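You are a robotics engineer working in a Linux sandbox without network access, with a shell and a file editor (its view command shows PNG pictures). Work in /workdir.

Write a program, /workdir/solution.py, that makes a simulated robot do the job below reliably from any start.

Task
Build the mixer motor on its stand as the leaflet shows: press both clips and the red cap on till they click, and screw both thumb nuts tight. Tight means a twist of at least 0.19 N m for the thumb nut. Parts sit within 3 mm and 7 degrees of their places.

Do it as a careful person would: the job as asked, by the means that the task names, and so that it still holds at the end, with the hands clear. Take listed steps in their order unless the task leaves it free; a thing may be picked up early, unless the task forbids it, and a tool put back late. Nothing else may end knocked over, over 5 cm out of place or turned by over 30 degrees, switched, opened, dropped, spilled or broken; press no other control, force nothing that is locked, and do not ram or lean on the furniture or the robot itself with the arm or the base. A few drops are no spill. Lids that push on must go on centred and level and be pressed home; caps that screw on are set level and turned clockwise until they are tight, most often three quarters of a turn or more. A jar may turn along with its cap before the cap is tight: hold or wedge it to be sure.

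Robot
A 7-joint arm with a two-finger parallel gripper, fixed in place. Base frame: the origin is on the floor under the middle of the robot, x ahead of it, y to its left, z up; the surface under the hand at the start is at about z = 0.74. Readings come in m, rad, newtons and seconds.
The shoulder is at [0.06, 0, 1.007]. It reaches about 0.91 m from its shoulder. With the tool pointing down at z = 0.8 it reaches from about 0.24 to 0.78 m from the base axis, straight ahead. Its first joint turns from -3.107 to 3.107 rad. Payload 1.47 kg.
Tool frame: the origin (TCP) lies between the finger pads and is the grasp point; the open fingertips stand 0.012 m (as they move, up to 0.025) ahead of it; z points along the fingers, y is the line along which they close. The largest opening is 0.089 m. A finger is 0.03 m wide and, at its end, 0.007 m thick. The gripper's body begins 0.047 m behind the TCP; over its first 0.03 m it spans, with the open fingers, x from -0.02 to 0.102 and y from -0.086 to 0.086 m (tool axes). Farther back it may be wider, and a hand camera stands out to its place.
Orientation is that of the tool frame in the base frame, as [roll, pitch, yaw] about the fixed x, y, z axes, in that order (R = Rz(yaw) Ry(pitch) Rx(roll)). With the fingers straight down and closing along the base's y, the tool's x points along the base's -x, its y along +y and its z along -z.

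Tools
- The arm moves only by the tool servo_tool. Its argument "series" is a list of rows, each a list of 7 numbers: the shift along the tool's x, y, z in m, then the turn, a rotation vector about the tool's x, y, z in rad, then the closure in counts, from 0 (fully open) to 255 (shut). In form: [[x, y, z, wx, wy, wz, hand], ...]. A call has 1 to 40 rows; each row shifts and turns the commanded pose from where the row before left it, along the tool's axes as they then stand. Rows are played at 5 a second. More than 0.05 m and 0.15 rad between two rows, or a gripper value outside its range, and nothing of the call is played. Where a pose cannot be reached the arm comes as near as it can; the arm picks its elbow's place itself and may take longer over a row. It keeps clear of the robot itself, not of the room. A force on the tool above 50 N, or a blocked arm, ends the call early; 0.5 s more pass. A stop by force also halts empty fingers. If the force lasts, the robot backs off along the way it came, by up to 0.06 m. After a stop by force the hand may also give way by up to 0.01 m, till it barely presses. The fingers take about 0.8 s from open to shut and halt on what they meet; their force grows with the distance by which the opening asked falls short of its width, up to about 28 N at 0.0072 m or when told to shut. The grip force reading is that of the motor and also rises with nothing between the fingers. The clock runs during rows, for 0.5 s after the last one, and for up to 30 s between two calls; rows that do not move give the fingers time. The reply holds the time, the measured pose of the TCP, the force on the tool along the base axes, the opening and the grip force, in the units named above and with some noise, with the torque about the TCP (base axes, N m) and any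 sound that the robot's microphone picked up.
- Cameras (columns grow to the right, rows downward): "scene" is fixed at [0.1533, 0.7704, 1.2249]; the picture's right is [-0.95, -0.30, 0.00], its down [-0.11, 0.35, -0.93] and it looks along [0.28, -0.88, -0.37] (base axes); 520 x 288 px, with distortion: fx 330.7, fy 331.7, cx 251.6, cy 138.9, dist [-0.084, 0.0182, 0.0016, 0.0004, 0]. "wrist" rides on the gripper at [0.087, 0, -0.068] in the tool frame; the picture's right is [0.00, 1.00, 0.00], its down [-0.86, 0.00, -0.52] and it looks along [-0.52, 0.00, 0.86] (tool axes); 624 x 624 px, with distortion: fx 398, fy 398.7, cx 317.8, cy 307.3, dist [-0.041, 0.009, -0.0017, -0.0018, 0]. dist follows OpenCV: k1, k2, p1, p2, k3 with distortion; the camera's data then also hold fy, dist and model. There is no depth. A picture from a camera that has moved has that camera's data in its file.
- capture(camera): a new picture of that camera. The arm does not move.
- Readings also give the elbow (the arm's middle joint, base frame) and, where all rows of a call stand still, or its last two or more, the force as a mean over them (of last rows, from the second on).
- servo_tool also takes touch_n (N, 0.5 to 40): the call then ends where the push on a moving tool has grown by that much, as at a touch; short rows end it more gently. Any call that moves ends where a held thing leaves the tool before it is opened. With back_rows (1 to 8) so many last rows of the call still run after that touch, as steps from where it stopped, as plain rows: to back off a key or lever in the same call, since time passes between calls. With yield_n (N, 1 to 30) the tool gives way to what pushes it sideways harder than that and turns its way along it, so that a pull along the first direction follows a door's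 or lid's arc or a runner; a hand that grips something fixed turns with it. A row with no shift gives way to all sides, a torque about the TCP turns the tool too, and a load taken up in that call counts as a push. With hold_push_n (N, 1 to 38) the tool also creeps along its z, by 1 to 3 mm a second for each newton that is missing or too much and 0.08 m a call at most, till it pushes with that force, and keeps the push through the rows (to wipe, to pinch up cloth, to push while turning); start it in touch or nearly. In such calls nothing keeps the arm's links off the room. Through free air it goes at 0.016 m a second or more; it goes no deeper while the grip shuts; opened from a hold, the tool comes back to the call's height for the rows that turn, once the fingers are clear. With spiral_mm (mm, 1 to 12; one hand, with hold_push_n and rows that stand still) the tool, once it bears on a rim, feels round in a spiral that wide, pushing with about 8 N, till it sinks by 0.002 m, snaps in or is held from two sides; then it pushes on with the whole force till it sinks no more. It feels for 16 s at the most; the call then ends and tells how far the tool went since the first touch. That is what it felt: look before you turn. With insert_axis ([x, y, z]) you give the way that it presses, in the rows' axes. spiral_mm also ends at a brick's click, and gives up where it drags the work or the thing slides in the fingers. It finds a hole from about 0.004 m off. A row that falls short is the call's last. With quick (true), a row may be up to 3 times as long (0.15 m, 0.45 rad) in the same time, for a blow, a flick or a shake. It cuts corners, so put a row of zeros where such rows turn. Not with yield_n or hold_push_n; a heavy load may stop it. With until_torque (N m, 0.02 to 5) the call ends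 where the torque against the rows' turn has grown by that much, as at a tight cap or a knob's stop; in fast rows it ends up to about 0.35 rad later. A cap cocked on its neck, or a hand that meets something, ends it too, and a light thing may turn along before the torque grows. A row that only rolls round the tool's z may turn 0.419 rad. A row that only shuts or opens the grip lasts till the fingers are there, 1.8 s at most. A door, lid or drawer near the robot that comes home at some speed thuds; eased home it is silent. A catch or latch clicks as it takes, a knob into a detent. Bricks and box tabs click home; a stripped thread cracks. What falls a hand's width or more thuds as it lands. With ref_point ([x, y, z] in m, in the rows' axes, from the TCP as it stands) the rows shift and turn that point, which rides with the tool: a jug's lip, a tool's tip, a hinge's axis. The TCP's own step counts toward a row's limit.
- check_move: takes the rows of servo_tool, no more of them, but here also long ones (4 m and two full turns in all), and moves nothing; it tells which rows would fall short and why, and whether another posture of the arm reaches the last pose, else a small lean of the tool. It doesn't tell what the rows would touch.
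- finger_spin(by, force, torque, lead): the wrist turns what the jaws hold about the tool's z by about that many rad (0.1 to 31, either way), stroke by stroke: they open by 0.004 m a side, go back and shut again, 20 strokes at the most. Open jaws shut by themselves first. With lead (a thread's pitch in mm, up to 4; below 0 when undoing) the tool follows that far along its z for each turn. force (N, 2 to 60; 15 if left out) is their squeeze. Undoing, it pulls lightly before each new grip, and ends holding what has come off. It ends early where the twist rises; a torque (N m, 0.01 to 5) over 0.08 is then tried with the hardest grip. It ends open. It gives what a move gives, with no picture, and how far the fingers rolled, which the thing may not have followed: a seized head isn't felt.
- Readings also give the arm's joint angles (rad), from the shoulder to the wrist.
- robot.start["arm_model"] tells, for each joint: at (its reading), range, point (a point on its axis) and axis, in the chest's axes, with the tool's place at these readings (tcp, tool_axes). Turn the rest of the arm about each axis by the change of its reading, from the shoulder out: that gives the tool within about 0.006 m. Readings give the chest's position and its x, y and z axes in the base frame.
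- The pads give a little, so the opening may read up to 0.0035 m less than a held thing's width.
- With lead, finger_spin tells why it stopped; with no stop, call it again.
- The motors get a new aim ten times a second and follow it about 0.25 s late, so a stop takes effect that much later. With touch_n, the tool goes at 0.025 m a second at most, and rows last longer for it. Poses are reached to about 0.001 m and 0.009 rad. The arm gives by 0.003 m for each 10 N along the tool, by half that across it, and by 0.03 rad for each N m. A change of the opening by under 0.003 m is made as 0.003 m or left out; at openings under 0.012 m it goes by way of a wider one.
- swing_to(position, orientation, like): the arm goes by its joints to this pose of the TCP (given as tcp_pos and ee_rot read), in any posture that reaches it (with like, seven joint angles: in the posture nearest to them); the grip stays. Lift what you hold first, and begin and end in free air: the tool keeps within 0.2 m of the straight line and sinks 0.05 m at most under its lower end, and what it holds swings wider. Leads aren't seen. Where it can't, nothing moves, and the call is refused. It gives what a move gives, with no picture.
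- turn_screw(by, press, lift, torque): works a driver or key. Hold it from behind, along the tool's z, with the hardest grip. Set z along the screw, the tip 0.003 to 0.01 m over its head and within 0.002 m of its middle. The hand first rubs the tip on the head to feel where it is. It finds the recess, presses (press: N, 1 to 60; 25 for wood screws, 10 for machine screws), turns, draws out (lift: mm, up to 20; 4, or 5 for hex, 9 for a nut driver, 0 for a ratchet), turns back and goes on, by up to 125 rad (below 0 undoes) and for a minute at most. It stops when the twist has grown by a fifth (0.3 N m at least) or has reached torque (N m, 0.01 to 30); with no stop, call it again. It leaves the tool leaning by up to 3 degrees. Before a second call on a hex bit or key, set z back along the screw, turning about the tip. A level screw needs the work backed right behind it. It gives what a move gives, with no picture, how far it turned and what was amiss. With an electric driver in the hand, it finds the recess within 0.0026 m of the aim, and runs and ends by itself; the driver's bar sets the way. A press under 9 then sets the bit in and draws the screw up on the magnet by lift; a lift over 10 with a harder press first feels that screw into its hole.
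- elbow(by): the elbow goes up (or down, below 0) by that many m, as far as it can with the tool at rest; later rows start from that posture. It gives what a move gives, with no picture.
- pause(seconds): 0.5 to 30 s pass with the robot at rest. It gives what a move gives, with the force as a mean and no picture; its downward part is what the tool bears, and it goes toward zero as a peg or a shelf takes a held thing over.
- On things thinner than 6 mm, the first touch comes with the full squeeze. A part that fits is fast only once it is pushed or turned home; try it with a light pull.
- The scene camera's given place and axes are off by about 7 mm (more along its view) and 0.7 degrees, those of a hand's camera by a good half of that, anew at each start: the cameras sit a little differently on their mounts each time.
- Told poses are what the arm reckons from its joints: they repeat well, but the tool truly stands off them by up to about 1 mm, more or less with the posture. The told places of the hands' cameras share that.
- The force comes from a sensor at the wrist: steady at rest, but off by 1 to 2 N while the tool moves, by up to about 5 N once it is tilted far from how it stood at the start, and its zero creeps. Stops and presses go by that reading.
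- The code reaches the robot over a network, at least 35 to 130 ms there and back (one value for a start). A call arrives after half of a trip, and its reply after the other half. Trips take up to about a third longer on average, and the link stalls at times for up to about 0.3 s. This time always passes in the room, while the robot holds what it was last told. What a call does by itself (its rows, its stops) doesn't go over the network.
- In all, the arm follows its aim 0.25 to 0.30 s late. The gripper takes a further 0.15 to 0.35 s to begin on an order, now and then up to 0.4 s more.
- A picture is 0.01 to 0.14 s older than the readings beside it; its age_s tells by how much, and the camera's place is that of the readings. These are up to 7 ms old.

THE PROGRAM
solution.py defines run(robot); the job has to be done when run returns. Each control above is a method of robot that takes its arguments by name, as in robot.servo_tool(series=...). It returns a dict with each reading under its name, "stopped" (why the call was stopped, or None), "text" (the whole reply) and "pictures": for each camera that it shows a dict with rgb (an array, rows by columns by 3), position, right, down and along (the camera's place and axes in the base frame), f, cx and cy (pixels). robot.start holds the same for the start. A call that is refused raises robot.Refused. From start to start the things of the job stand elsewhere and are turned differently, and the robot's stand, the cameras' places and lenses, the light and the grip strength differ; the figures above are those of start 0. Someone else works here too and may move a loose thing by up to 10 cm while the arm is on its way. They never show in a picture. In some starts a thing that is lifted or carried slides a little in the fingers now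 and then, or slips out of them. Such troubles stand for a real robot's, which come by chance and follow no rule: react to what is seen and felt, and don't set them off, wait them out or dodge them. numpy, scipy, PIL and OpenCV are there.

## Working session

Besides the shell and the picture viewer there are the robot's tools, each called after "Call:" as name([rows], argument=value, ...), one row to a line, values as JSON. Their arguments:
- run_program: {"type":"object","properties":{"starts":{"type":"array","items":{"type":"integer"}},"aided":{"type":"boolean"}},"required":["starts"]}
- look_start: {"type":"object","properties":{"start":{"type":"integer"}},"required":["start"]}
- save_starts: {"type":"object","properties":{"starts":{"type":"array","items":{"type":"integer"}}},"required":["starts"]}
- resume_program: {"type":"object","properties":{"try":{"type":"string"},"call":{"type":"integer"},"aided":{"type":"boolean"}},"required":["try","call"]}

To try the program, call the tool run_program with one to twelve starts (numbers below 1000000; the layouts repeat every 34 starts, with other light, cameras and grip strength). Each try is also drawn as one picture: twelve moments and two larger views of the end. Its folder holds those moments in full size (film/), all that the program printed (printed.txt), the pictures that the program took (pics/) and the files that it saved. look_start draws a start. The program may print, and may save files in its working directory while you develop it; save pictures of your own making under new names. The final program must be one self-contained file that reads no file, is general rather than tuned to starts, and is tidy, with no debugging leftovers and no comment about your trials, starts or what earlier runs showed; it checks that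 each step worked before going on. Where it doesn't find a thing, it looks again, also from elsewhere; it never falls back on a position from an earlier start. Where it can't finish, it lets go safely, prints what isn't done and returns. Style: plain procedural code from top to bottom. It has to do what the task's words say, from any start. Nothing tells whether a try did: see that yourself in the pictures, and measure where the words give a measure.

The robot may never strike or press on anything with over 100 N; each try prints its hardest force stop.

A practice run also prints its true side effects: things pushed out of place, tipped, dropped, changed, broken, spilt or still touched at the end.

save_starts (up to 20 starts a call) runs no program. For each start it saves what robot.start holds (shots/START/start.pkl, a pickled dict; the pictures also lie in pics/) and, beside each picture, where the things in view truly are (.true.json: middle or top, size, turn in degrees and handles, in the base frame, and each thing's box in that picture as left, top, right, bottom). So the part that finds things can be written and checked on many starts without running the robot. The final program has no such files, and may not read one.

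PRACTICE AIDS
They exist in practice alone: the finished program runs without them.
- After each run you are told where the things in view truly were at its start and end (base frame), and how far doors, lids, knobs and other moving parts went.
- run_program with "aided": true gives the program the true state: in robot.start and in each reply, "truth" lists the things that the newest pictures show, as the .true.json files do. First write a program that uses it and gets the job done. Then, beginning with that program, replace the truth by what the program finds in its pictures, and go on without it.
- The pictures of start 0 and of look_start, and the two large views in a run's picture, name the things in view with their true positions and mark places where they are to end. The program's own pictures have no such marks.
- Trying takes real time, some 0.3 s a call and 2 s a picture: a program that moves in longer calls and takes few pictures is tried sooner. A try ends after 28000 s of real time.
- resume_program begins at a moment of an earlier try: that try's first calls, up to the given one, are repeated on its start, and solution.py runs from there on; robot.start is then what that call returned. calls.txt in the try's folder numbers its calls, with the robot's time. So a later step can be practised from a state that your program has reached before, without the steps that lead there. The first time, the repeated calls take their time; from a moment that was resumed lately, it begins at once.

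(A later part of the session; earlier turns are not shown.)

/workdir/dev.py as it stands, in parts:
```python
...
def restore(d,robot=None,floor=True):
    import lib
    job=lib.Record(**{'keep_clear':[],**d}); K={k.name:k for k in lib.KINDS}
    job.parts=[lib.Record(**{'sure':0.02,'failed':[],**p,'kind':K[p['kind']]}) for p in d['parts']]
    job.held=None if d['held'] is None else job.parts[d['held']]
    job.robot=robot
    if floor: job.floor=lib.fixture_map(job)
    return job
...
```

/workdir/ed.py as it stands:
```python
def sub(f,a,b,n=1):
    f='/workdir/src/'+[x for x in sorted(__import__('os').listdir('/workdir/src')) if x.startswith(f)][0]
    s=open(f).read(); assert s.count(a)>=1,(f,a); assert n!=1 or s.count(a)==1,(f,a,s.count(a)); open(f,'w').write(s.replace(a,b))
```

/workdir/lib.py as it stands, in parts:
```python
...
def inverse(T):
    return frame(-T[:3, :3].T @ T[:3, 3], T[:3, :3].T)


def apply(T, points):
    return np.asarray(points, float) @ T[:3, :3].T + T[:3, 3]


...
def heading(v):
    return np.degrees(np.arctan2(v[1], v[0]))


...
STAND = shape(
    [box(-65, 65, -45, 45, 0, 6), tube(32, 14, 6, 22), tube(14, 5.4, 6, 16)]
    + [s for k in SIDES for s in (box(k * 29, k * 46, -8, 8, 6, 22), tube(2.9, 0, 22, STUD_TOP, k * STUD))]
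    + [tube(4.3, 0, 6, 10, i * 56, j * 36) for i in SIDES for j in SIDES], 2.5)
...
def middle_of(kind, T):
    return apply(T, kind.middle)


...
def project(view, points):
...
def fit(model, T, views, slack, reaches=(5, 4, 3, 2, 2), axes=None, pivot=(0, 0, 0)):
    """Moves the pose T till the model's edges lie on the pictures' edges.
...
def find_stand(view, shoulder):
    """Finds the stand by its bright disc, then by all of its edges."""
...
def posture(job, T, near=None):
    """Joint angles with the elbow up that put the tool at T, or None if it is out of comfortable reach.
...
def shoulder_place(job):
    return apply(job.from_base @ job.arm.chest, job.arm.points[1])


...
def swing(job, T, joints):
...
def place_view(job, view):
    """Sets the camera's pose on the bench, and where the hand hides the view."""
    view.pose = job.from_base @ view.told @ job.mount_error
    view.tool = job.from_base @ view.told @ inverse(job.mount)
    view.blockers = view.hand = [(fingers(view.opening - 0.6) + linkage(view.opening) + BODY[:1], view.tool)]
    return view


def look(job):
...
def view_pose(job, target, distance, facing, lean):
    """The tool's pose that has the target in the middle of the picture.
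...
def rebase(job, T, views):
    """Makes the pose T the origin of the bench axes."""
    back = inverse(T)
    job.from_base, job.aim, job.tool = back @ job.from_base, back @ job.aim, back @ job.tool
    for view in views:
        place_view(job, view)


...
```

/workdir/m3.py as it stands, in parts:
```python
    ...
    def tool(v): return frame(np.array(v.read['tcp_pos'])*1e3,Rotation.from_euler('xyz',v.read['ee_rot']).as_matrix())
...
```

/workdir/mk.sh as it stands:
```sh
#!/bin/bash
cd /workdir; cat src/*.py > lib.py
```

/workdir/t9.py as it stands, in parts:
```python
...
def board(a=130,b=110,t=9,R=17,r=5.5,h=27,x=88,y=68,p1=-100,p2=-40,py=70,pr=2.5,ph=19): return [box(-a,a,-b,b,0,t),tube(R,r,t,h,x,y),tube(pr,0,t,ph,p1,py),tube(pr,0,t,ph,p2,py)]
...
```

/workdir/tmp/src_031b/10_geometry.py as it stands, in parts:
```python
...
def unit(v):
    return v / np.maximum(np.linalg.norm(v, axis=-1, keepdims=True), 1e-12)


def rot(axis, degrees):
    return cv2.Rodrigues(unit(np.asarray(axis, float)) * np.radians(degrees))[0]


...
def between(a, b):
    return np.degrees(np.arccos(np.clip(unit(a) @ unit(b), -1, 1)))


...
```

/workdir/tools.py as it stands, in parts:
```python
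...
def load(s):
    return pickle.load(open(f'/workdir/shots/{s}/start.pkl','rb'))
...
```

```bash
cd /workdir && cat src/40_arm.py
```

```text
# ---------------------------------------------------------------- the arm's kinematics

def forward(job, joints):
    """The tool's pose on the bench, the Jacobian, and a point and the direction of each joint's axis."""
    arm, T = job.arm, job.from_base @ job.arm.chest
    points, axes = np.zeros((7, 3)), np.zeros((7, 3))
    for i in range(7):
        points[i], axes[i] = T[:3, :3] @ arm.points[i] + T[:3, 3], T[:3, :3] @ arm.axes[i]
        R = cv2.Rodrigues(arm.axes[i] * (joints[i] - arm.at[i]))[0]
        T = T @ frame(arm.points[i] - R @ arm.points[i], R)
    T = T @ arm.tool
    return T, np.vstack([np.cross(axes, T[:3, 3] - points).T, 250 * axes.T]), points, axes


def posture(job, T, near=None):
    """Joint angles with the elbow up that put the tool at T, or None if it is out of comfortable reach.

    With near, they are those that the arm comes to from that posture. The elbow swings aside to spare the last joint.
    """
    based = inverse(job.from_base) @ T
    out = based[:3, 3] - 245 * based[:3, 2] - job.arm.chest[:3, 3] - job.arm.points[1]
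    if np.linalg.norm(out) > 735:
        return None
    upright = turn_onto(based[:3, 2], -Z) @ based[:3, :3]
    roll = (heading(out) - heading(upright[:, 0]) + 180) % 360 - 180
    joints = np.array([np.radians(heading(out)), 0.3, 0, 1.9, 0, 0.9, np.radians(roll)] if near is None else near)
    low, high = job.arm.limits.T + [[0.12], [-0.12]]
    low[3], high[3] = 0.5, 2.9
    for _ in range(30):
        now, J, _, _ = forward(job, joints)
        error = np.r_[T[:3, 3] - now[:3, 3], 250 * cv2.Rodrigues(T[:3, :3] @ now[:3, :3].T)[0][:, 0]]
        if np.linalg.norm(error) < 0.5:
            if near is None and abs(joints[6]) > 2.8:
                return posture(job, T, joints + np.sign(joints[6]) * np.array([0.7, 0, -0.8, 0, 0.6, 0, -0.4]))
            return joints if abs(joints[6]) < max(2.95, 0 if near is None else abs(near[6]) + 0.03) else None
        J[:, 2] = 0
        step = np.linalg.solve(J.T @ J + 100 * np.eye(7), J.T @ error)
        joints = joints + step * min(1, 0.5 / np.abs(step).max())
        if near is None and abs(joints[4]) > 1.75:
            joints[4:] = joints[4] - np.sign(joints[4]) * np.pi, -joints[5], joints[6] + np.pi
        joints[:6] = np.clip(joints, low, high)[:6]
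        joints[6] = (joints[6] + np.pi) % (2 * np.pi) - np.pi if near is None else joints[6]
    return None


def shoulder_place(job):
    return apply(job.from_base @ job.arm.chest, job.arm.points[1])


def shoulder_way(job, point):
    """The level direction from the shoulder to a point."""
    return unit((point - shoulder_place(job)) * (1, 1, 0))


def forearm_points(job, joints):
    """Middles of the balls, FOREARM in radius, that enclose the wrist and the forearm."""
    T, _, points, axes = forward(job, joints)
    wrist, flange = points[5], apply(T, (0, 0, -215))
    return np.array([flange, (flange + wrist) / 2, wrist + 25 * axes[5], wrist - 25 * axes[5]]
                    + [wrist - length * axes[4] for length in (50, 100, 170, 250)])


# ---------------------------------------------------------------- the map of what stands on the bench

MAP_LOW, MAP_SIZE = np.array([-700.0, -420.0]), (1400, 760)
FOREARM = 56


@functools.lru_cache(None)
def outer_points(solids, step):
    return skin_points(solids, step)


@functools.lru_cache(None)
def hand_points(opening):
    """Points on the fingers, and on the rest of the hand."""
    pads = skin_points(fingers(opening), 2.5)
    return pads.astype(np.float32), np.vstack([skin_points(linkage(opening), 5), outer_points(tuple(BODY), 6)]).astype(np.float32)


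def add_to_map(heights, solids, T):
    P = apply(T, outer_points(tuple(solids), 1.0))
    at = np.rint(P[:, :2] - MAP_LOW).astype(int).clip(0, np.array(MAP_SIZE) - 1)
    np.maximum.at(heights, (at[:, 0], at[:, 1]), P[:, 2].astype(np.float32))


def fixture_map(job):
    """Heights, in cells of 1 mm, of the stand, the board, the leaflet, the wall and the next benches."""
    heights = np.zeros(MAP_SIZE, np.float32)
    face = [box(-210, 210, -5, 300, -1, 0), box(-210, 210, 299, 300, -65, 0)]
    for solids, T in ((STAND.solids, np.eye(4)), (BOARD.solids, job.board), (face, job.leaflet)):
        add_to_map(heights, solids, T)
    heights = cv2.morphologyEx(heights, cv2.MORPH_CLOSE, np.ones((3, 3)))
    x, y = MAP_LOW[0] + np.arange(MAP_SIZE[0]), MAP_LOW[1] + np.arange(MAP_SIZE[1])
    heights[np.ix_(np.abs(x) > MAT_HIGH[0] + 70, y > MAT_LOW[1])] = 90
    heights[np.ix_(np.abs(x) > MAT_HIGH[0] + 70, y > 90)] = 280
    heights[:, y > MAT_HIGH[1]] = 2000
    return heights


def widened(heights, by):
    """The map with everything grown sideways."""
    if by > 12:
        coarse = widened(cv2.dilate(heights, np.ones((5, 5)))[2::5, 2::5], round(by / 5))
        return np.repeat(np.repeat(coarse, 5, 0), 5, 1)
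    return cv2.dilate(heights, cv2.getStructuringElement(cv2.MORPH_ELLIPSE, (2 * by + 1, 2 * by + 1)))


def obstacles(job, without=(), extra=(), over=None):
    """A map of everything but the given parts, or another map with more on it.

    Called with a margin, the result gives the heights grown sideways by that.
    """
    heights = (over(0) if over else job.floor).copy()
    loose = [p for p in job.parts if not over and p.pose is not None and not any(p is q for q in without)]
    for solids, T in [(p.kind.model.solids, p.pose) for p in loose] + list(extra):
        add_to_map(heights, solids, T)
    return functools.lru_cache(None)(functools.partial(widened, heights))


def height_over(heights, points):
    """The least height of the points over the map (along the last axis but one)."""
    i = (points[..., 0] - (MAP_LOW[0] - 0.5)).astype(np.int32).clip(0, MAP_SIZE[0] - 1)
    j = (points[..., 1] - (MAP_LOW[1] - 0.5)).astype(np.int32).clip(0, MAP_SIZE[1] - 1)
    return (points[..., 2] - heights[i, j]).min(-1)


def arm_room(job, ground, joints):
    return height_over(ground(FOREARM), forearm_points(job, joints)) - FOREARM


# ---------------------------------------------------------------- moving

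CARRYING_STRIDE = 28
TURNING_SPOTS = [(0, -125)] + [(k * x, y) for k in SIDES for x, y in ((120, -90), (170, -30), (240, -70), (310, -10))]


def say(job, *words):  #dev
    print(f"[{getattr(job.robot, 'n', 0)} {job.time:.0f}s]", *[np.round(w, 2) if isinstance(w, (float, np.ndarray)) else w for w in words], flush=True)  #dev


def give_up(why):
    """Breaks off the present attempt."""
    raise RuntimeError(why)


def note(job, reply):
    job.reply = reply
    if "tcp_pos" in reply:
        R = Rotation.from_euler("xyz", reply["ee_rot"]).as_matrix()
        job.tool = job.from_base @ frame(np.array(reply["tcp_pos"]) * 1000, R)
        job.opening = reply["grip_width"] * 1000
        job.time = reply["time_s"]  #dev
        job.joints = np.array(reply["joint angles"])
        job.clicked |= any(word in str(reply.get("heard")) for word in ("snap", "click"))
        if job.held and (abs(job.opening - job.width) > 2.5 or "left the tool" in str(reply["stopped"])):
            job.aim = job.tool
            give_up(f"the {job.held.kind.name} has slipped")
    return reply


def counts_for(opening):
    return int(np.clip(round(255 - opening * 2.85), 0, 255))


def rows_to(job, start, goal, stride):
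    turn = rotvec(start[:3, :3].T @ goal[:3, :3])
    shift = goal[:3, 3] - start[:3, 3]
    n = int(max(np.linalg.norm(shift) / stride, np.linalg.norm(turn) / 0.14)) + 1
    return [[*((start[:3, :3] @ cv2.Rodrigues(turn * i / n)[0]).T @ shift / n / 1000).tolist(),
             *(turn / n).tolist(), job.closure] for i in range(n)]


def glide(job, *goals, stride=45.0, settle=0, **options):
    """Moves the tool through the goals on straight lines. Tells whether it got there without a stop."""
    stride = min(stride, CARRYING_STRIDE) if job.held else stride
    rows = [row for start, goal in zip((job.aim,) + goals, goals) for row in rows_to(job, start, goal, stride)]
    rows += [[0.0] * 6 + [job.closure]] * settle
    for first in range(0, len(rows), 40):
        if note(job, job.robot.servo_tool(series=rows[first:first + 40], **options))["stopped"]:
            line = unit(goals[-1][:3, 3] - job.aim[:3, 3])
            on_line = shifted(job.aim, line * (line @ (job.tool[:3, 3] - job.aim[:3, 3])))
            near = np.linalg.norm(on_line[:3, 3] - job.tool[:3, 3]) < 2 and angle_of(inverse(on_line) @ job.tool) < 1
            job.aim = on_line if near else job.tool
            return False
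    job.aim = goals[-1]
    return True


def set_fingers(job, opening):
    job.closure = counts_for(opening)
    note(job, job.robot.servo_tool(series=[[0.0] * 6 + [job.closure]]))


def bumped(job):
    """Breaks off after a stop that was not expected, and notes where to look."""
    job.lost_at.append(job.tool[:3, 3] * (1, 1, 0))
    give_up(f"a move was stopped: {job.reply['stopped']}")


def astray(job, by):
    return np.linalg.norm(job.tool[:3, 3] - job.aim[:3, 3]) > by or angle_of(inverse(job.aim) @ job.tool) > 1.5


def swing(job, T, joints):
    based = inverse(job.from_base) @ T
    try:
        reply = job.robot.swing_to(position=(based[:3, 3] / 1000).tolist(), like=joints.tolist(),
                                   orientation=Rotation.from_matrix(based[:3, :3]).as_euler("xyz").tolist())
    except job.robot.Refused:
        way = np.linspace(job.joints, joints, 3 + int(np.abs(joints - job.joints).max() * 5))[1:-1]
        return move_to(job, *[forward(job, q)[0] for q in way], T)
    job.aim = job.tool if note(job, reply)["stopped"] else T
    if reply["stopped"]:
        bumped(job)


def load_points(job):
    """Points on the hand and on what it holds, in the tool's axes."""
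    points = [p[::3] for opening in (job.opening, (255 - job.closure) / 2.85) for p in hand_points(round(opening))]
    if job.held:
        points.append(apply(job.in_hand, outer_points(tuple(job.held.kind.model.solids), 4)))
    return np.vstack(points)


def line_room(heights, points, start, end):
    """The least height of the points over the map as the tool goes straight from one pose to another near it."""
    return height_over(heights, np.linspace(apply(start, points), apply(end, points), 18)).min()


def raised(job, T, joints, z, ground, points):
    """T lifted to the height z, and drawn toward the shoulder as far as it takes to stay in reach."""
    inward = -shoulder_way(job, T[:3, 3])
    for pull in (0, 10, 20, 35, 55, 80, 120, -20, -50):
        high = shifted(T, max(z - T[2, 3], 0) * Z + pull * inward)
        there = posture(job, high, joints)
        if there is not None and (not pull or line_room(ground(3), points, T, high) > 2):
            return high, there
    return None, None


def move_to(job, *goals, **options):
    """Glides through free air."""
    if not glide(job, *goals, **options):
        bumped(job)
    if astray(job, 1.2):
        glide(job, job.aim, settle=1)
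    if astray(job, 1.7):
        say(job, "resync", job.tool[:3, 3] - job.aim[:3, 3], angle_of(inverse(job.aim) @ job.tool))  #dev
        job.aim = job.tool


def clear_height(job, T, points, within=np.inf):
    """The height from which on the tool, turned as at T, passes over any loose part that was last seen so near."""
    near = [p for p in job.parts if p.pose is None or np.linalg.norm((p.pose - T)[:2, 3]) < within]
    return max([p.kind.top for p in near if not p.fitted and p is not job.held] + [40]) + 15 - (points @ T[2, :3]).min()


def descend(job, goal, points):
    """Goes straight to a pose, gently for as far as a part that someone has moved might be in the way."""
    share = (job.aim[2, 3] + 5 - clear_height(job, goal, points)) / max(job.aim[2, 3] - goal[2, 3], 1)
    if share >= 1:
        return move_to(job, goal)
    if share > 0.2:
        move_to(job, shifted(job.aim, share * (goal[:3, 3] - job.aim[:3, 3])))
    move_to(job, goal, touch_n=8)


def swing_ends(job, goal, last, ground, points):
    """Poses over the tool and over the goal, as low as may be, between which the arm can swing with room to spare, or None."""
    over = [clear_height(job, T, points) for T in (job.aim, goal)]
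    spares = [(45, 55)] * int(np.abs(last - job.joints)[4:6].max() > 0.7) + [(22, 25), (10, 12)]
    for least, (beside, below), z in itertools.product((over, (0, 0)), spares, range(0, 480, 20)):
        high, joints = raised(job, goal, last, max(z, least[1]), ground, points)
        start, first = raised(job, job.aim, job.joints, max(z, least[0]), ground, points)
        if start is None and job.aim[2, 3] > z:
            start, first = job.aim, job.joints
        if high is not None and start is not None:
            way = np.linspace(first, joints, 6 + int(np.abs(joints - first).max() * 14))
            if all(height_over(ground(beside), apply(forward(job, q)[0], points)) > below and arm_room(job, ground, q) > 5
                   for q in way):
                return start, high, joints


def brought(job, T, place):
    """The pose T moved to a place, and turned as the arm turns on its way there."""
    return frame(place, rot(Z, heading(shoulder_way(job, place)) - heading(shoulder_way(job, T[:3, 3]))) @ T[:3, :3])


def least_height(job, T, margin, ground, points):
    """How high the tool has to be, where T is, to pass over all that is below it."""
    return max(T[2, 3] - height_over(ground(margin), apply(T, points)) + min(margin, 14), clear_height(job, T, points, 230) - 10)


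def kept_at(job, joints, place):
    """A posture with the same wrist joints that has the TCP at a place."""
    joints, free = joints.copy(), [0, 1, 3]
    for _ in range(5):
        T, J, _, _ = forward(job, joints)
        J = J[:3, free]
        joints[free] += np.linalg.solve(J.T @ J + 1000 * np.eye(3), J.T @ (place - T[:3, 3]))
    return joints


def turning(job, spot, ends, ground, points):
    """Poses, as low as may be, by which the hand comes round at a spot from one end's posture to the other's."""
    place = np.r_[spot, 60.0]
    for _ in range(4):
        first, last = (posture(job, brought(job, T, place), near) for T, near in ends)
        if first is None or last is None:
            break
        way = [kept_at(job, q, place) for q in np.linspace(first, last, 2 + int(np.abs(last - first).max() * 8))]
        poses = [forward(job, q)[0] for q in way]
        short = max(least_height(job, T, 20, ground, points) - T[2, 3] for T in poses)
        if short < 3:
            return poses if all(0.5 < q[3] < 2.9 and arm_room(job, ground, q) > 5 for q in way) else []
        place[2] += short
    return []


def skimming(job, start, end, ground, points):
    """Poses from over one pose to another that keep just over all below them, at first with a narrow margin."""
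    count = 1 + int(np.linalg.norm((end - start)[:2, 3]) / 24)
    poses = [brought(job, start, place) for place in np.linspace(start[:3, 3], end[:3, 3], 3 * count + 1)]
    margins = itertools.chain((4, 4, 6, 6, 10, 10, 10), itertools.repeat(20))
    heights = np.array([least_height(job, T, margin, ground, points) for T, margin in zip(poses, margins)])
    heights[[0, -1]] = np.maximum(heights[[0, -1]], (start[2, 3], end[2, 3]))
    return [shifted(poses[i], (heights[max(i - 3, 0):i + 4].max() - poses[i][2, 3]) * Z) for i in range(0, len(poses), 3)]


def can_follow(job, joints, way, ground):
    """Tells whether the arm gets along a way from a posture without a flip of the wrist, and with room to spare."""
    for T in way[1:]:
        before, joints = joints, posture(job, T, joints)
        if joints is None or np.abs(joints - before)[4:].max() > 0.8 or arm_room(job, ground, joints) < 5:
            return False
    return True


def low_way(job, goal, last, ground, points):
    """The lowest way to carry a part: straight to a free spot, round by the joints, and straight to over the goal."""
    ways = []
    for spot in [job.aim[:2, 3], goal[:2, 3]] + TURNING_SPOTS:
        turn = turning(job, spot, ((job.aim, job.joints), (goal, last)), ground, points)
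        if turn:
            ways.append((skimming(job, job.aim, turn[0], ground, points), turn, skimming(job, goal, turn[-1], ground, points)))
    for out, turn, back in sorted(ways, key=lambda legs: sum(T[2, 3] ** 2 for leg in legs for T in leg)):
        if can_follow(job, job.joints, out, ground) and can_follow(job, last, back, ground):
            return out + turn + back[::-1]


def lift_elbow(job):
    """Brings the elbow up if it has swung far aside."""
    if abs(job.joints[2]) > 1:
        note(job, job.robot.elbow(by=0.2))


def short_way(job, goal, below, ground, points):
    """The corners of a straight or stepped way to a pose nearby, or None."""
    if angle_of(inverse(job.aim) @ goal) < 9 and np.linalg.norm(goal[:3, 3] - job.aim[:3, 3]) < 170:
        start, high = (shifted(T, (max(job.aim[2, 3], goal[2, 3]) - T[2, 3]) * Z) for T in (job.aim, goal))
        if all(posture(job, T, job.joints) is not None for T in (start, high, goal, below)):
            if line_room(ground(10), points, job.aim, goal) > 10:
                return []
            if line_room(ground(6), points, start, high) > 6:
                return [start, high]


def try_travel(job, goal, below):
    """Brings the tool to a pose in free air, in a posture from which it can go on to the pose below.

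    With a part it keeps low over the bench; else it goes up, across by the joints, and down. Tells whether there was a way.
    """
    ground, points = obstacles(job, [job.held]), load_points(job)
    way, last = short_way(job, goal, below, ground, points), posture(job, goal, posture(job, below))
    if way is None and last is not None and job.held:
        way = low_way(job, goal, last, ground, points)
        say(job, "carry", [round(T[2, 3]) for T in way[::2]] if way else None)  #dev
    if way is None:
        ends = last is not None and swing_ends(job, goal, last, ground, points)
        if not ends:
            say(job, "NOWAY", last is not None, job.joints, goal[:3, 3])  #dev
            lift_elbow(job)
            ends = last is not None and swing_ends(job, goal, last, ground, points)
        if not ends:
            return False
        start, high, joints = ends
        if np.linalg.norm(start[:3, 3] - job.aim[:3, 3]) > 0.1:
            move_to(job, start)
        swing(job, high, joints)
    elif way:
        move_to(job, *way)
    if way is not None or np.linalg.norm(goal[:3, 3] - high[:3, 3]) > 0.1:
        descend(job, goal, points)
    return True


def travel(job, goal, below):
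    if not try_travel(job, goal, below):
        give_up("there is no free way for the arm")
```

```bash
cd /workdir && grep -n "^\(Call\|call\)\? *1[0-3]\b" runs/035_start275/log.txt | head; python - <<'EOF'
import re
t=open('/workdir/runs/035_start275/log.txt').read()
print(len(t)); i=t.find('passed its limit'); print(t[max(0,i-2500):i+900])
EOF
cat dev.py | head -80
```

```text
93463
[1] servo_tool 1  t=1.1 rt=1 p=[0.2966, 0.3497, 1.1292] F=[0.6, -0.2, 0.0] M=[0.03, 0.09, 0.0] w=0.0888 g=0.2 q=[0.962, -0.169, 0.014, 1.759, 0.002, 1.552, -2.168] 
[2] swing_to   t=4.3 rt=3 p=[0.3176, 0.3842, 1.1364] F=[-0.1, 0.2, -0.6] M=[0.03, -0.05, -0.02] w=0.0888 g=0.1 q=[0.951, -0.45, 0.024, 2.201, 0.016, 0.852, -0.005] 
[3] capture
[4] swing_to   t=7.5 rt=7 p=[0.4845, 0.0072, 0.9357] F=[0.0, 0.0, 0.0] M=[0.01, 0.01, 0.0] w=0.0888 g=0.1 q=[0.038, -0.115, -0.021, 2.264, -0.002, 0.99, 0.003] 
[5] capture
[6] swing_to   t=10.8 rt=12 p=[0.4293, 0.0334, 0.9384] F=[-0.1, -0.2, -0.1] M=[0.03, -0.02, -0.01] w=0.0888 g=0.1 q=[0.084, -0.274, -0.035, 2.405, 0.08, 1.044, -2.012] 
[7] capture
[8] swing_to   t=16.4 rt=18 p=[0.43, -0.0205, 0.9385] F=[0.0, -0.3, 0.5] M=[0.07, 0.01, 0.01] w=0.0888 g=0.1 q=[-0.047, -0.272, 0.035, 2.402, -0.084, 1.049, 2.019] 
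[9] capture
[10] swing_to   t=19.7 rt=
"""development wrapper: logs calls, keeps pictures"""
import pickle, time, numpy as np, cv2, os, copy
SKIP=('stops so far','stopped','text','time_s','tcp_pos','ee_rot','contact_force','moment','grip_width','grasp_force','joint angles','elbow',"joints allow a turn about the tool's z of",'chest position','chest axes','truth','pictures')
NAMES={'motor bearing':'bearing','mixer armature':'armature','air baffle':'air baffle','wound stator':'stator','insulating collar':'collar','brush plate':'brush plate','motor brush':'brush','copper choke':'choke','bearing bridge':'bridge','brush clip':'clip','thumb nut':'thumb nut','bearing cap':'red cap'}
class Wrap:
    def __init__(s,robot,verbose=False,n=0):
        s.r=robot; s.Refused=robot.Refused; s.start=robot.start; s.n=n; s.t0=time.time(); s.verbose=verbose; s.job=None; s.truth=robot.start.get('truth')
        s.hook=lambda *a:None; s.log=open('log.txt','w'); os.makedirs('v',exist_ok=True)
    def keep(s,view):
        j=s.job; d=slim(view)
        if j is not None: d['job']=state(j); d['truth']=s.truth
        pickle.dump(d,open(f'v/{s.n}.pkl','wb'))
    def checkpoint(s,job,name): checkpoint(job,name)
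    def miss(s,kind,T):
        import lib
        if not s.truth: return ''
        c=lib.middle_of(kind,T); C=[(lib.apply(s.job.from_base,np.array(t['centre'])*1000),t['tilt']) for t in s.truth if NAMES.get(t['name'])==kind.name]
        if not C: return 'T?'
        p,t=min(C,key=lambda p:np.linalg.norm(p[0]-c)); return 'T'+str(np.round(p-c,1)).replace(' ',',').replace(',,',',').replace('[,','[')+(f' tilt{t}' if t else '')
    def __getattr__(s,name):
        f=getattr(s.r,name)
        def call(**k):
            s.n+=1
            try: r=f(**k)
            except s.Refused as e:
                print(f'[{s.n}] REFUSED {name} {e}',flush=True); raise
            if r.get('truth'): s.truth=r['truth']
            x={a:b for a,b in r.items() if a not in SKIP}
            o={a:b for a,b in k.items() if a not in('series','like','position','orientation')}
            t=f"[{s.n}] {name} {len(k.get('series',[])) or ''} {o or ''} t={r.get('time_s')} rt={time.time()-s.t0:.0f} p={r.get('tcp_pos')} F={r.get('contact_force')} M={r.get('moment')} w={r.get('grip_width')} g={r.get('grasp_force')} q={r.get('joint angles')} {x or ''}" if name!='capture' else f'[{s.n}] capture'
            print(t,file=s.log,flush=True)
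            if s.verbose: print('   ',t,flush=True)
            elif x and name!='capture':
                y={a:b for a,b in x.items() if 'force on the tool changed' not in str(a)+str(b) and a not in('mean force','fingers rolled','strokes')}
                if y: print(f'   [{s.n}] {name}',str(y)[:300],flush=True)
            return r
        return call
def slim(v):
    d={k:x for k,x in vars(v).items() if k not in('tone','rgb','colours','fields')}; d['png']=cv2.imencode('.png',v.rgb)[1]; return d
def fat(d):
    from types import SimpleNamespace
    d=dict(d); rgb=cv2.imdecode(d.pop('png'),1)
    return SimpleNamespace(rgb=rgb,colours=None,fields={},tone=cv2.GaussianBlur(np.sqrt(rgb.astype(np.float32)+12)*20,(0,0),0.7),**d)
def state(job):
    d={k:v for k,v in vars(job).items() if k not in('robot','floor','reply','parts','held')}
    d['parts']=[{**{k:v for k,v in vars(p).items() if k!='seat'},'kind':p.kind.name} for p in job.parts]
    d['held']=next((i for i,p in enumerate(job.parts) if p is job.held),None)
    return d
def restore(d,robot=None,floor=True):
    import lib
    job=lib.Record(**{'keep_clear':[],**d}); K={k.name:k for k in lib.KINDS}
    job.parts=[lib.Record(**{'sure':0.02,'failed':[],**p,'kind':K[p['kind']]}) for p in d['parts']]
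    job.held=None if d['held'] is None else job.parts[d['held']]
    job.robot=robot
    if floor: job.floor=lib.fixture_map(job)
    return job
def checkpoint(job,name):
    pickle.dump((job.robot.n,state(job)),open(f'cp_{name}.pkl','wb')); print(f'== checkpoint {name} at call {job.robot.n}',flush=True)
def start(robot,verbose=False):
    import lib, glob
    if robot.start['time_s']>0.5:
        n,d=pickle.load(open('/workdir/'+open("/workdir/resume.txt").read().split()[0],'rb'))
        n=int((open("/workdir/resume.txt").read().split()+[n])[1]); job=restore(d,Wrap(robot,verbose,n)); lib.note(job,robot.start)
    else: job=lib.begin(Wrap(robot,verbose))
    job.robot.job=job
    return job
```

```bash
cd /workdir && sed -n 10,24p runs/035_start275/log.txt | cut -c1-260; python - <<'EOF'
import pickle,dev,lib
from lib import *
np.set_printoptions(precision=1,suppress=True)
d=pickle.load(open('runs/035_start275/v/11.pkl','rb')); job=dev.restore(d['job'])
print('tool',job.tool, 'shoulder',shoulder_place(job))
n,c=pickle.load(open('runs/035_start275/cp_0.pkl','rb')); j2=dev.restore(c)
print(job.from_base[:3,3], j2.from_base[:3,3], j2.leaflet[:3,3], j2.board[:3,3])
for p in j2.parts: print(p.kind.name, None if p.pose is None else middle_of(p.kind,p.pose))
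EOF
```

```text
[10] swing_to   t=19.7 rt=23 p=[0.6009, 0.2753, 0.9401] F=[-0.5, -0.1, 0.2] M=[0.01, -0.04, -0.01] w=0.0888 g=0.0 q=[0.408, 0.243, 0.065, 1.957, -0.024, 0.559, 0.019] 
[11] capture
[12] swing_to   t=21.3 rt=27 p=[0.7271, 0.1142, 0.9434] F=[-4.4, 3.0, 2.8] M=[-0.09, -0.11, -0.08] w=0.0876 g=0.0 q=[0.166, 0.468, 0.005, 1.614, -0.009, 0.684, 0.012] 
[13] pause  {'seconds': 1} t=22.9 rt=28 p=[0.7271, 0.1141, 0.9437] F=[-4.8, 2.9, 2.9] M=[-0.11, -0.07, -0.09] w=0.0876 g=0.1 q=[0.168, 0.468, 0.003, 1.613, -0.01, 0.686, 0.017] {'mean force': [-4.91, 2.95, 2.97]}
[14] servo_tool 1  t=23.8 rt=29 p=[0.7271, 0.1141, 0.9437] F=[-4.7, 3.0, 3.1] M=[-0.12, -0.05, -0.11] w=0.0876 g=0.0 q=[0.168, 0.468, 0.003, 1.613, -0.01, 0.686, 0.017] {'mean force': [-4.95, 2.95, 2.99]}
[15] servo_tool 5  t=25.6 rt=30 p=[0.7274, 0.1128, 1.1291] F=[0.0, 0.2, 0.8] M=[-0.03, 0.04, -0.01] w=0.0888 g=0.0 q=[0.162, 0.449, 0.009, 1.107, -0.007, 1.211, 0.009] 
[16] swing_to   t=27.7 rt=32 p=[0.5146, 0.0776, 1.1366] F=[-0.1, 0.4, 0.3] M=[-0.04, 0.03, -0.02] w=0.0888 g=0.0 q=[0.154, -0.456, 0.014, 2.203, 0.005, 0.853, -0.003] 
[17] capture
[18] swing_to   t=30.7 rt=40 p=[0.5447, 0.198, 0.9338] F=[0.0, 0.1, 0.3] M=[-0.02, 0.0, 0.01] w=0.0888 g=0.1 q=[0.382, 0.206, 0.005, 1.883, 0.002, 1.051, -0.003] 
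[19] capture
[20] swing_to   t=34.0 rt=44 p=[0.4835, 0.2023, 0.9369] F=[-0.5, -0.5, 0.0] M=[0.09, -0.07, 0.0] w=0.0888 g=0.0 q=[0.258, 0.056, 0.157, 2.061, 0.079, 1.061, -2.019] 
[21] capture
[22] swing_to   t=39.6 rt=49 p=[0.5042, 0.1524, 0.9376] F=[-0.3, -0.2, 0.4] M=[0.04, -0.03, 0.01] w=0.0888 g=0.0 q=[0.321, 0.056, 0.044, 2.058, -0.093, 1.065, 2.032] 
[23] capture
[24] swing_to   t=42.9 rt=53 p=[0.3723, 0.4664, 0.9385] F=[-0.1, 0.5, -0.2] M=[-0.05, 0.0, -0.02] w=0.0888 g=0.1 q=[0.916, 0.105, 0.065, 2.143, -0.017, 0.51, 0.016] 
tool [[  -0.9    0.1   -0.4 -282.9]
 [   0.1    1.     0.  -131.3]
 [   0.4   -0.    -0.9  200.1]
 [   0.     0.     0.     1. ]] shoulder [ 318.5 -212.1  267. ]
[ 368. -246. -740.] [ 176.6 -504.8 -739.9] [ 37.9 102.4   6.6] [-244.8  -35.4    0.6]
red cap [-77.6 -92.    6.7]
brush plate [338.2 206.    5.9]
armature [-336.6  231.6   69.9]
air baffle [ 139.8 -129.4   15.4]
stator [126.8 -22.2  27.2]
collar [306.3 -83.5   9.4]
bridge [286.7  21.1  16.9]
thumb nut [-387.4   81.2   14.4]
thumb nut [-40.3 -33.   20.6]
bearing [-333.    15.6   13.8]
bearing [-288.6  167.2    4.6]
clip [ -88.  -172.7    6.8]
clip [-125.1 -164.4    7.6]
brush [-404.   -28.4    8.3]
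brush [-403.1 -147.4    8.4]
choke [   9.5 -150.2    9.1]
choke [-69.2  65.3   9. ]
```

```bash
cd /workdir && grep -n "def find_stand" -A32 src/45_find.py; cat > t70.py <<'EOF'
import pickle,dev,lib,sys
from lib import *
np.set_printoptions(precision=1,suppress=True)
r='runs/035_start275'
d=pickle.load(open(r+'/v/3.pkl','rb')); job=dev.restore(d['job']); v=place_view(job,dev.fat(d))
T,m=find_stand(v,shoulder_place(job)*(1,1,0)); print(T,m)
n,c=pickle.load(open(r+'/cp_0.pkl','rb')); true=job.from_base@inverse(c['from_base'])
print(true); print(fit(STAND,true,[v],(5,5,4,1,1,2),(4,3,2,2))[1])
im=v.rgb.copy()
for S,col in ((T,(255,0,0)),(true,(0,0,255))):
    for p in project(v,apply(S,STAND.points[::3])): cv2.circle(im,tuple(int(x) for x in p),1,col,-1)
cv2.imwrite('tmp/see.png',np.hstack([v.rgb,im])[:,:,::-1])
EOF
python t70.py
```

```text
[[ -0.8   0.6   0.  442.6]
 [ -0.6  -0.8   0.    6.5]
 [  0.    0.    1.    0. ]
 [  0.    0.    0.    1. ]] 0.5773146130032799
[[ -0.    1.   -0.  505.2]
 [ -1.   -0.   -0.  175.3]
 [ -0.    0.    1.   -0.1]
 [  0.    0.    0.    1. ]]
0.6994261741895343
```

View /workdir/tmp/see.png

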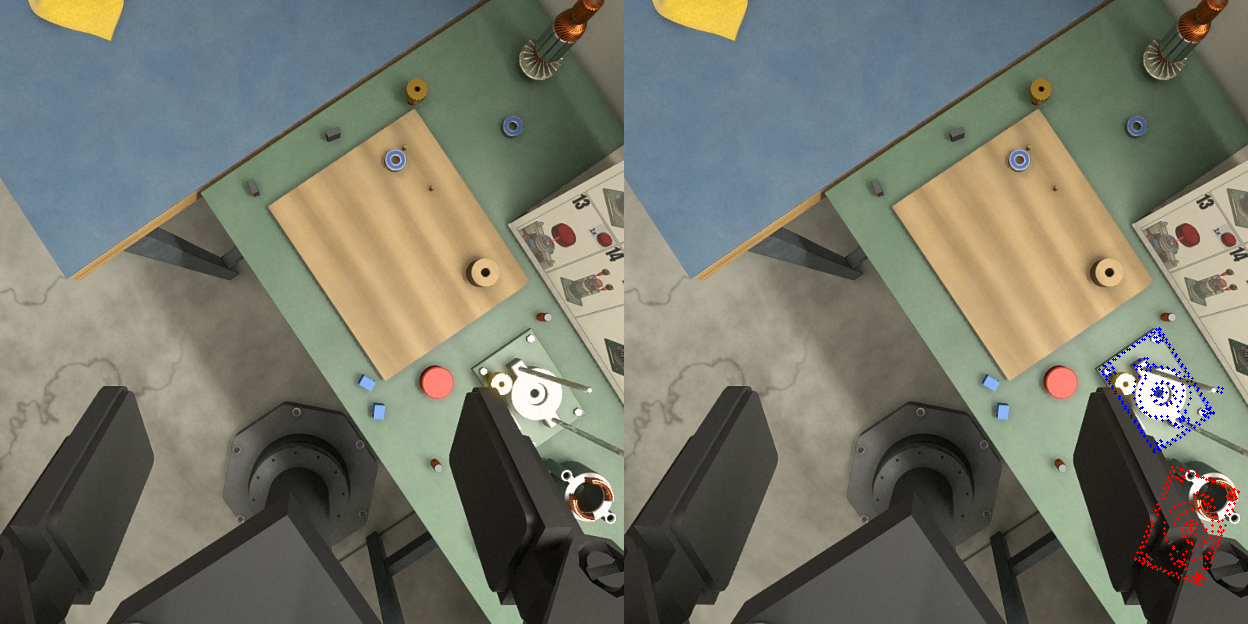

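```bash
cd /workdir && grep -n "def find_stand" -A34 src/*.py | cut -d- -f3- ; grep -n "^def " src/30_vision.py; grep -n "def fit" -A42 src/30_vision.py | cut -d- -f2-; grep -n "def unblocked" -A14 src/30_vision.py | cut -d- -f2-
```

```text
src/30_vision.py:160:def find_stand(view, shoulder):
    """Finds the stand by its bright disc, then by all of its edges."""
    x, y = np.meshgrid(np.arange(-42, 43, 2.0), np.arange(-42, 43, 2.0))
    r = np.hypot(x, y)
    disc, round_it = (r > 16) & (r < 30), (r > 34) & (r < 42)
    kernel = (disc / disc.sum() - round_it / round_it.sum()).astype(np.float32)
    below = view.pose[:2, 3]
    flat, places, valid = plan_view(view, view.tone.min(-1), below - 500, below + 500, 20, 2.0)
    glow = cv2.filter2D(flat, -1, kernel) * cv2.erode(valid.astype(np.uint8), np.ones((45, 45)))
    peaks = (glow == cv2.dilate(glow, np.ones((25, 25)))) & (glow > 10)
    best = (None, 0.0)
    for place in places[peaks][np.argsort(-glow[peaks])[:6]]:
        poses = [frame(place - 20 * Z, rot(Z, heading(place - shoulder) - 90 + yaw)) for yaw in range(-90, 90, 3)]
        T = sweep(STAND, poses, [view], 6, 1.5)[0][1]
        best = max(best, fit(STAND, T, [view], (5, 5, 2, 0, 0, 4), (3, 3, 2, 2)), key=lambda pair: pair[1])
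    return best


3:def make_view(picture):
15:def project(view, points):
26:def in_picture(view, pixels, border=4):
30:def sample(image, pixels):
37:def unblocked(view, points):
46:def seen_edges(model, T, view):
57:def edge_pixels(view, T, P, W):
63:def nearest_edges(view, pixels, normals, reach):
78:def nudged(T, step):
83:def edge_equations(view, T, P, W, reach):
93:def fit(model, T, views, slack, reaches=(5, 4, 3, 2, 2), axes=None, pivot=(0, 0, 0)):
118:def edge_field(view, blur):
128:def sweep(model, poses, views, radius, spacing, blur=1.0, ways=(X, Y)):
152:def plan_view(view, image, low, high, z, cell):
160:def find_stand(view, shoulder):
93:def fit(model, T, views, slack, reaches=(5, 4, 3, 2, 2), axes=None, pivot=(0, 0, 0)):
    """Moves the pose T till the model's edges lie on the pictures' edges.

    slack is the doubt in T: three shifts and three turns about the pivot, along `axes` if these are given.
    Returns the pose and the share of the edge points that found an edge.
    """
    both = np.kron(np.eye(2), np.eye(3) if axes is None else axes)
    prior = both @ np.diag(3 / np.maximum(np.array(slack, float), 1e-3) ** 2) @ both.T
    moved, match, edges = np.zeros(6), 0.0, []
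    for turn, reach in enumerate(reaches):
        if turn % 2 == 0:
            edges = [(view, *seen_edges(model, T, view)) for view in views]
        found = [edge_equations(view, T @ frame(pivot), P - pivot, W, reach) for view, P, W in edges if len(P)]
        if not found:
            return T, 0.0
        J, offset, sure = (np.concatenate(column) for column in zip(*found))
        step = np.zeros(6)
        for width in (0.6, 0.4, 0.3):
            weight = sure / (1 + ((offset - J @ step) / (width * reach)) ** 2) ** 2
            step = np.linalg.solve(J.T * weight @ J + prior, J.T * weight @ offset - prior @ moved)
        T, moved = nudged(T @ frame(pivot), step) @ inverse(frame(pivot)), moved + step
        match = np.sum(sure * np.exp(-0.5 * ((offset - J @ step) / 0.8) ** 2)) / (len(sure) + 5)
    return T, match


def edge_field(view, blur):
    """For each pixel, how clearly an edge runs there and (as a doubled angle) which way it faces."""
    if blur in view.fields:
        return view.fields[blur]
    gx, gy = (cv2.Sobel(view.tone, cv2.CV_32F, dx, 1 - dx, scale=0.125) for dx in (1, 0))
    xx, yy, xy = (gx * gx).mean(-1), (gy * gy).mean(-1), (gx * gy).mean(-1)
    field = cv2.GaussianBlur(np.dstack([xx - yy, 2 * xy]) / (xx + yy + 6.0 ** 2)[..., None], (0, 0), blur)
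    return view.fields.setdefault(blur, field.view(np.complex64)[..., 0])


def sweep(model, poses, views, radius, spacing, blur=1.0, ways=(X, Y)):
    """Slides each pose along the given ways; gives its best place there, best first, as (score, pose)."""
    line = np.arange(-radius, radius + spacing / 2, spacing)
    grid = np.array(list(itertools.product(line, repeat=len(ways)))) @ np.array(ways)
    grid = grid[np.linalg.norm(grid, axis=1) <= radius + 0.1]
    fields = [edge_field(view, blur) for view in views]
    found = []
    for T in poses:
37:def unblocked(view, points):
    """Tells which points are in the picture and not behind the fingers or another known thing."""
    free = in_picture(view, project(view, points))
    for solids, T in view.blockers:
        back = inverse(T)
        free &= ~hidden(solids, apply(back, points), apply(back, view.pose[:3, 3]))
    return free


def seen_edges(model, T, view):
    """The model's edge points that the view shows, in the model's axes, with the edges' directions."""
    eye = apply(inverse(T), view.pose[:3, 3])
    sides = flanks(model.edged, eye, model.step)
    P, W = np.vstack([model.points, sides]), np.vstack([model.ways, np.tile(Z, (len(sides), 1))])
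    keep = ~hidden(model.solids, P, eye) & (np.linalg.norm(np.cross(W, unit(eye - P)), axis=1) > 0.2)
```

```bash
cd /workdir && cat > t71.py <<'EOF'
import pickle,dev,lib,sys,glob,os
from lib import *
from multiprocessing import Pool
def one(r):
    if not os.path.exists(r+'/cp_0.pkl'): return []
    n,c=pickle.load(open(r+'/cp_0.pkl','rb')); out=[]
    for k in sorted(int(os.path.basename(f)[:-4]) for f in glob.glob(r+'/v/*.pkl'))[:4]:
        d=pickle.load(open(f'{r}/v/{k}.pkl','rb'))
        if 'job' not in d: continue
        job=dev.restore(d['job'],floor=False)
        if job.tool[2,3]<330 or abs(job.from_base[0,3])>1e-6: continue
        v=place_view(job,dev.fat(d)); sh=shoulder_place(job)*(1,1,0); true=job.from_base@inverse(c['from_base'])
        C=[]; f0=lib.fit
        def spy(*a,**kw):
            x=f0(*a,**kw); C.append(x); return x
        lib.fit=spy; find_stand(v,sh); lib.fit=f0
        off=lambda T:(heading(T[:3,3]-sh)-heading(job.tool[:3,3]-sh)+180)%360-180
        good=[m for T,m in C if np.linalg.norm((T-true)[:3,3])<15]; bad=[(m,off(T)) for T,m in C if np.linalg.norm((T-true)[:3,3])>=15]
        out.append((r[5:],k,round(off(true)),round(float(np.linalg.norm(true[:3,3]-sh))),round(float(max(good+[0])),2),[round(float(x),2) for x in max(bad+[(0,0)])]))
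    return out
if __name__=='__main__':
    R=sum(Pool(2).map(one,sorted(glob.glob('runs/02[2-467]_start*')+glob.glob('runs/03[01345]_start*'))),[])
    print(len(R)); G=np.array([r[4] for r in R]); print('true',np.percentile(G[G>0],(0,5,50)),'missed',(G==0).sum(),'radius',min(r[3] for r in R),max(r[3] for r in R))
    print('off',np.percentile([abs(r[2]) for r in R],(25,50,75,100)))
    for r in R:
        if r[4]<0.6 or r[5][0]>0.38: print(r)
EOF
OMP_NUM_THREADS=1 python t71.py
```

```text
145
true [0.47   0.6055 0.7   ] missed 33 radius 396 641
off [ 8. 19. 38. 95.]
('022_start20', 3, -48, 497, 0.0, [0.21, -29.78])
('022_start21', 3, 43, 544, 0.0, [0.21, 36.76])
('022_start21', 5, 83, 544, 0.0, [0.16, -2.38])
('023_start37', 3, -36, 479, 0.7, [0.52, -49.27])
('024_start58', 3, 55, 578, 0.0, [0.14, 28.62])
('024_start58', 5, 95, 578, 0.0, [0.12, -35.0])
('024_start59', 3, -48, 514, 0.0, [0.15, 54.32])
('024_start60', 3, 23, 544, 0.57, [0.18, 29.11])
('024_start65', 3, -52, 640, 0.0, [0.18, 31.53])
('026_start109', 3, 33, 514, 0.54, [0.23, -21.81])
('026_start113', 3, -41, 563, 0.0, [0.21, -30.66])
('026_start130', 3, 53, 497, 0.0, [0.39, 52.21])
('026_start130', 5, 93, 497, 0.0, [0.17, -5.09])
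('026_start133', 3, -42, 641, 0.0, [0.21, 0.72])
('026_start136', 3, -59, 525, 0.0, [0.16, -14.72])
('026_start136', 5, -19, 525, 0.73, [0.55, -49.88])
('027_start148', 3, 47, 529, 0.0, [0.32, -0.09])
('027_start148', 5, 87, 529, 0.0, [0.16, -1.64])
('027_start149', 3, -41, 544, 0.0, [0.22, -24.97])
('027_start153', 3, -48, 639, 0.0, [0.19, -42.44])
('027_start154', 3, -39, 501, 0.0, [0.27, -41.94])
('030_start157', 3, -42, 545, 0.0, [0.28, -24.66])
('030_start162', 3, -61, 544, 0.0, [0.26, 56.3])
('031_start208', 3, -47, 529, 0.0, [0.21, -2.5])
('031_start208', 5, -7, 529, 0.66, [0.41, -40.81])
('031_start215', 3, 45, 563, 0.0, [0.17, 30.9])
('031_start215', 5, 85, 563, 0.0, [0.21, 49.98])
('031_start226', 3, 39, 492, 0.53, [0.21, 45.07])
('033_start254', 3, -32, 401, 0.0, [0.31, -14.4])
('033_start260', 3, 22, 492, 0.65, [0.39, 51.03])
('034_start264', 3, -59, 544, 0.0, [0.13, -28.26])
('034_start265', 3, -40, 568, 0.0, [0.23, -25.51])
('034_start265', 5, 0, 568, 0.69, [0.43, -43.73])
('034_start267', 3, -47, 497, 0.0, [0.18, -29.92])
('034_start268', 3, -54, 530, 0.0, [0.19, 55.36])
('035_start272', 3, 44, 525, 0.0, [0.15, 22.32])
('035_start272', 5, 84, 525, 0.0, [0.19, -3.31])
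('035_start274', 3, -50, 540, 0.0, [0.18, -12.23])
('035_start275', 3, -35, 478, 0.47, [0.58, -55.2])
('035_start276', 3, -51, 529, 0.0, [0.26, 54.71])
('035_start278', 3, -52, 519, 0.0, [0.19, -48.35])
('035_start279', 3, -37, 513, 0.69, [0.42, -35.58])
('035_start280', 3, -34, 396, 0.0, [0.31, -26.54])
```

```bash
cd /workdir && cat > e1.py <<'EOF'
from ed import sub
sub('50','''    """Looks down on the bench from high up, ever farther to the sides, till the stand is found."""''',
'''    """Looks down on the bench from high up, ever farther to the sides, till the stand shows in the middle of a picture."""''')
sub('50','''        T = view_pose(job, shoulder + 500 * rot(Z, ahead + aside) @ X, height, ahead + aside, 31)
        swing(job, T, posture(job, T))
        view = look(job)
        stand, match = find_stand(view, shoulder)
        if match > 0.45:
            rebase(job, stand, [view])
            return view
''','''        way = rot(Z, ahead + aside) @ X
        for _ in range(3):
            T = view_pose(job, shoulder + 500 * way, height, heading(way), 31)
            swing(job, T, posture(job, T))
            view = look(job)
            stand, match = find_stand(view, shoulder)
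            if match < 0.45:
                break
            looked, way = way, unit((stand[:3, 3] - shoulder) * (1, 1, 0))
            if between(looked, way) < 15:
                rebase(job, stand, [view])
                return view
''')
EOF
python e1.py && rm e1.py && ./mk.sh && grep -n "def between" -A4 src/10_geometry.py && grep -n "def heading" -A3 src/10_geometry.py; W=2000 python sm.py 035_start277;  W=2000 python sm.py 035_start274; W=2000 python sm.py 035_start275; W=2000 python sm.py 035_start280
```

```text
33:def between(a, b):
34-    return np.degrees(np.arccos(np.clip(unit(a) @ unit(b), -1, 1)))
35-
36-
37-def turn_onto(a, b):
65:def heading(v):
66-    return np.degrees(np.arctan2(v[1], v[0]))
67-
68-
035_start277 [] |0 brush@21>rest beari@38(c20 L0>0) |2 baffl@89 yield@108:82.25 resync@116:[-0.65 -0.15 -1.63 |4 colla@144 hold[0.36, 0.5, -0.87, -0.04, -0.76, -0.85, 5.12] |5 plate@166 !the brush plate is no longer where it was. plate@181 !the brush plate has slipped. plate@200 |10 clip@318 pressT16 |11 clip@354>rest(c28 L55>55) clip@381 pressT14 |14 cap@462 hold[0.35, 0.51, -1.14, -0.15, 2.92, -22.88, -0.01] yield@481:3.69  hold[0.42, 0.6, 0.16, -0.01, -1.9, -6.57, -0.02] yield@487:5.03  spiral@488:[-0.24 1.29 0.63]  pressF30 resync@509:[ 2.33 -0.92 -2.1  pressT12 |15 nut@528 s20 s16 s2 tw.25T |16 nut@558 !the thumb nut has slipped. nut@576 !the thumb nut has slipped. nut@592 s17 s16 s4 tw.25T END 17 1212s 

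035_start274 [] |0 beari@23(c18 L50>50) |2 baffl@74 hold[0.43, 0.56, 0.67, -0.02, -0.2, 0.09, -4.24] |4 colla@122 yield@143:57.84 yield@149:57.6  spiral@150:[-0.91 7.04 7.3 ]  hold[0.33, 0.48, -0.09, -0.01, -0.79, 0.46, -7.01] yield@156:52.78 spiral@157:[-0.01 -1.61 1.88] |5 plate@162 resync@187:[-0. 0.28 -4. ] 0. insp@191:0.55/0.64 T[-0.8, -0.9, 0.2] |6 choke@191 insp@213:0.47/0.61 T[-1.2, -0.3, 1.0] |7 choke@213 insp@239:0.48/0.56 T[-0.4, -0.2, 1.0] |9 brush@264>rest brush@282 |10 clip@310 pressT16 |11 clip@347 pressT15 |14 cap@429 pressT10 |15 nut@463 s20 s16 s2 tw.25T |16 nut@495 s18 s16 s4 tw.25T END 17 1065s 

035_start275 !a move was stopped: the force on the tool pass [] |0 beari@45(c19 L50>50) !the bearing has slipped. beari@70(c19 L50>50) |1 armat@100 hold[0.38, 0.39, -0.48, 0.12, -0.16, -0.0, 0.06] yield@123:18.42 yield@130:18.37 spiral@131:[-0.57 2.99 0.67]  |3 stato@159 !the stator is no longer where it was. stato@173 |4 colla@195 resync@216:[-0.9 -1.1 -2.8] 0 |5 plate@219 insp@245:0.55/0.68 T[-0.7, -0.2, 0.3] |8 brush@293 resync@316:[ 0.3 -0.7 -1.6] 0 |10 clip@343 pressF25 pressT15 |11 clip@402 pressT16 |14 cap@483 pressT11 |15 nut@514>rest nut@532 s21 s16 s1 tw.25T |16 nut@561>rest nut@578 s16 s5 tw.25T END 17 1213s 

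035_start280 [] |0 beari@23(c18 L20>20) !the bearing has slipped. beari@48(c20 L0>0) |4 colla@144 yield@162:57.95 yield@168:45.63 spiral@169:[-0.03 -0.96 -0.07 resync@172:[ 3.6 -3. -3.1] 0. |5 plate@175 insp@200:0.55/0.67 T[-0.8, -0.4, 0.7] |6 choke@200 insp@223:0.5/0.62 T[-1.3, 0.5, 1.4] |9 brush@270 yield@289:5.18  yield@296:5.11  spiral@297:[-2.38 -2.43 -0.29 resync@300:[-3.3 -1. -1.19] 0 insp@303:0.63/0.76 T[-1.8, -1.0, 1.4] |10 clip@303 pressT16 |11 clip@342 pressT17 |14 cap@423 pressT11 |15 nut@455 s21 s16 s1 tw.25T |16 nut@484 s17 s16 s4 tw.25T END 17 1079s 
```

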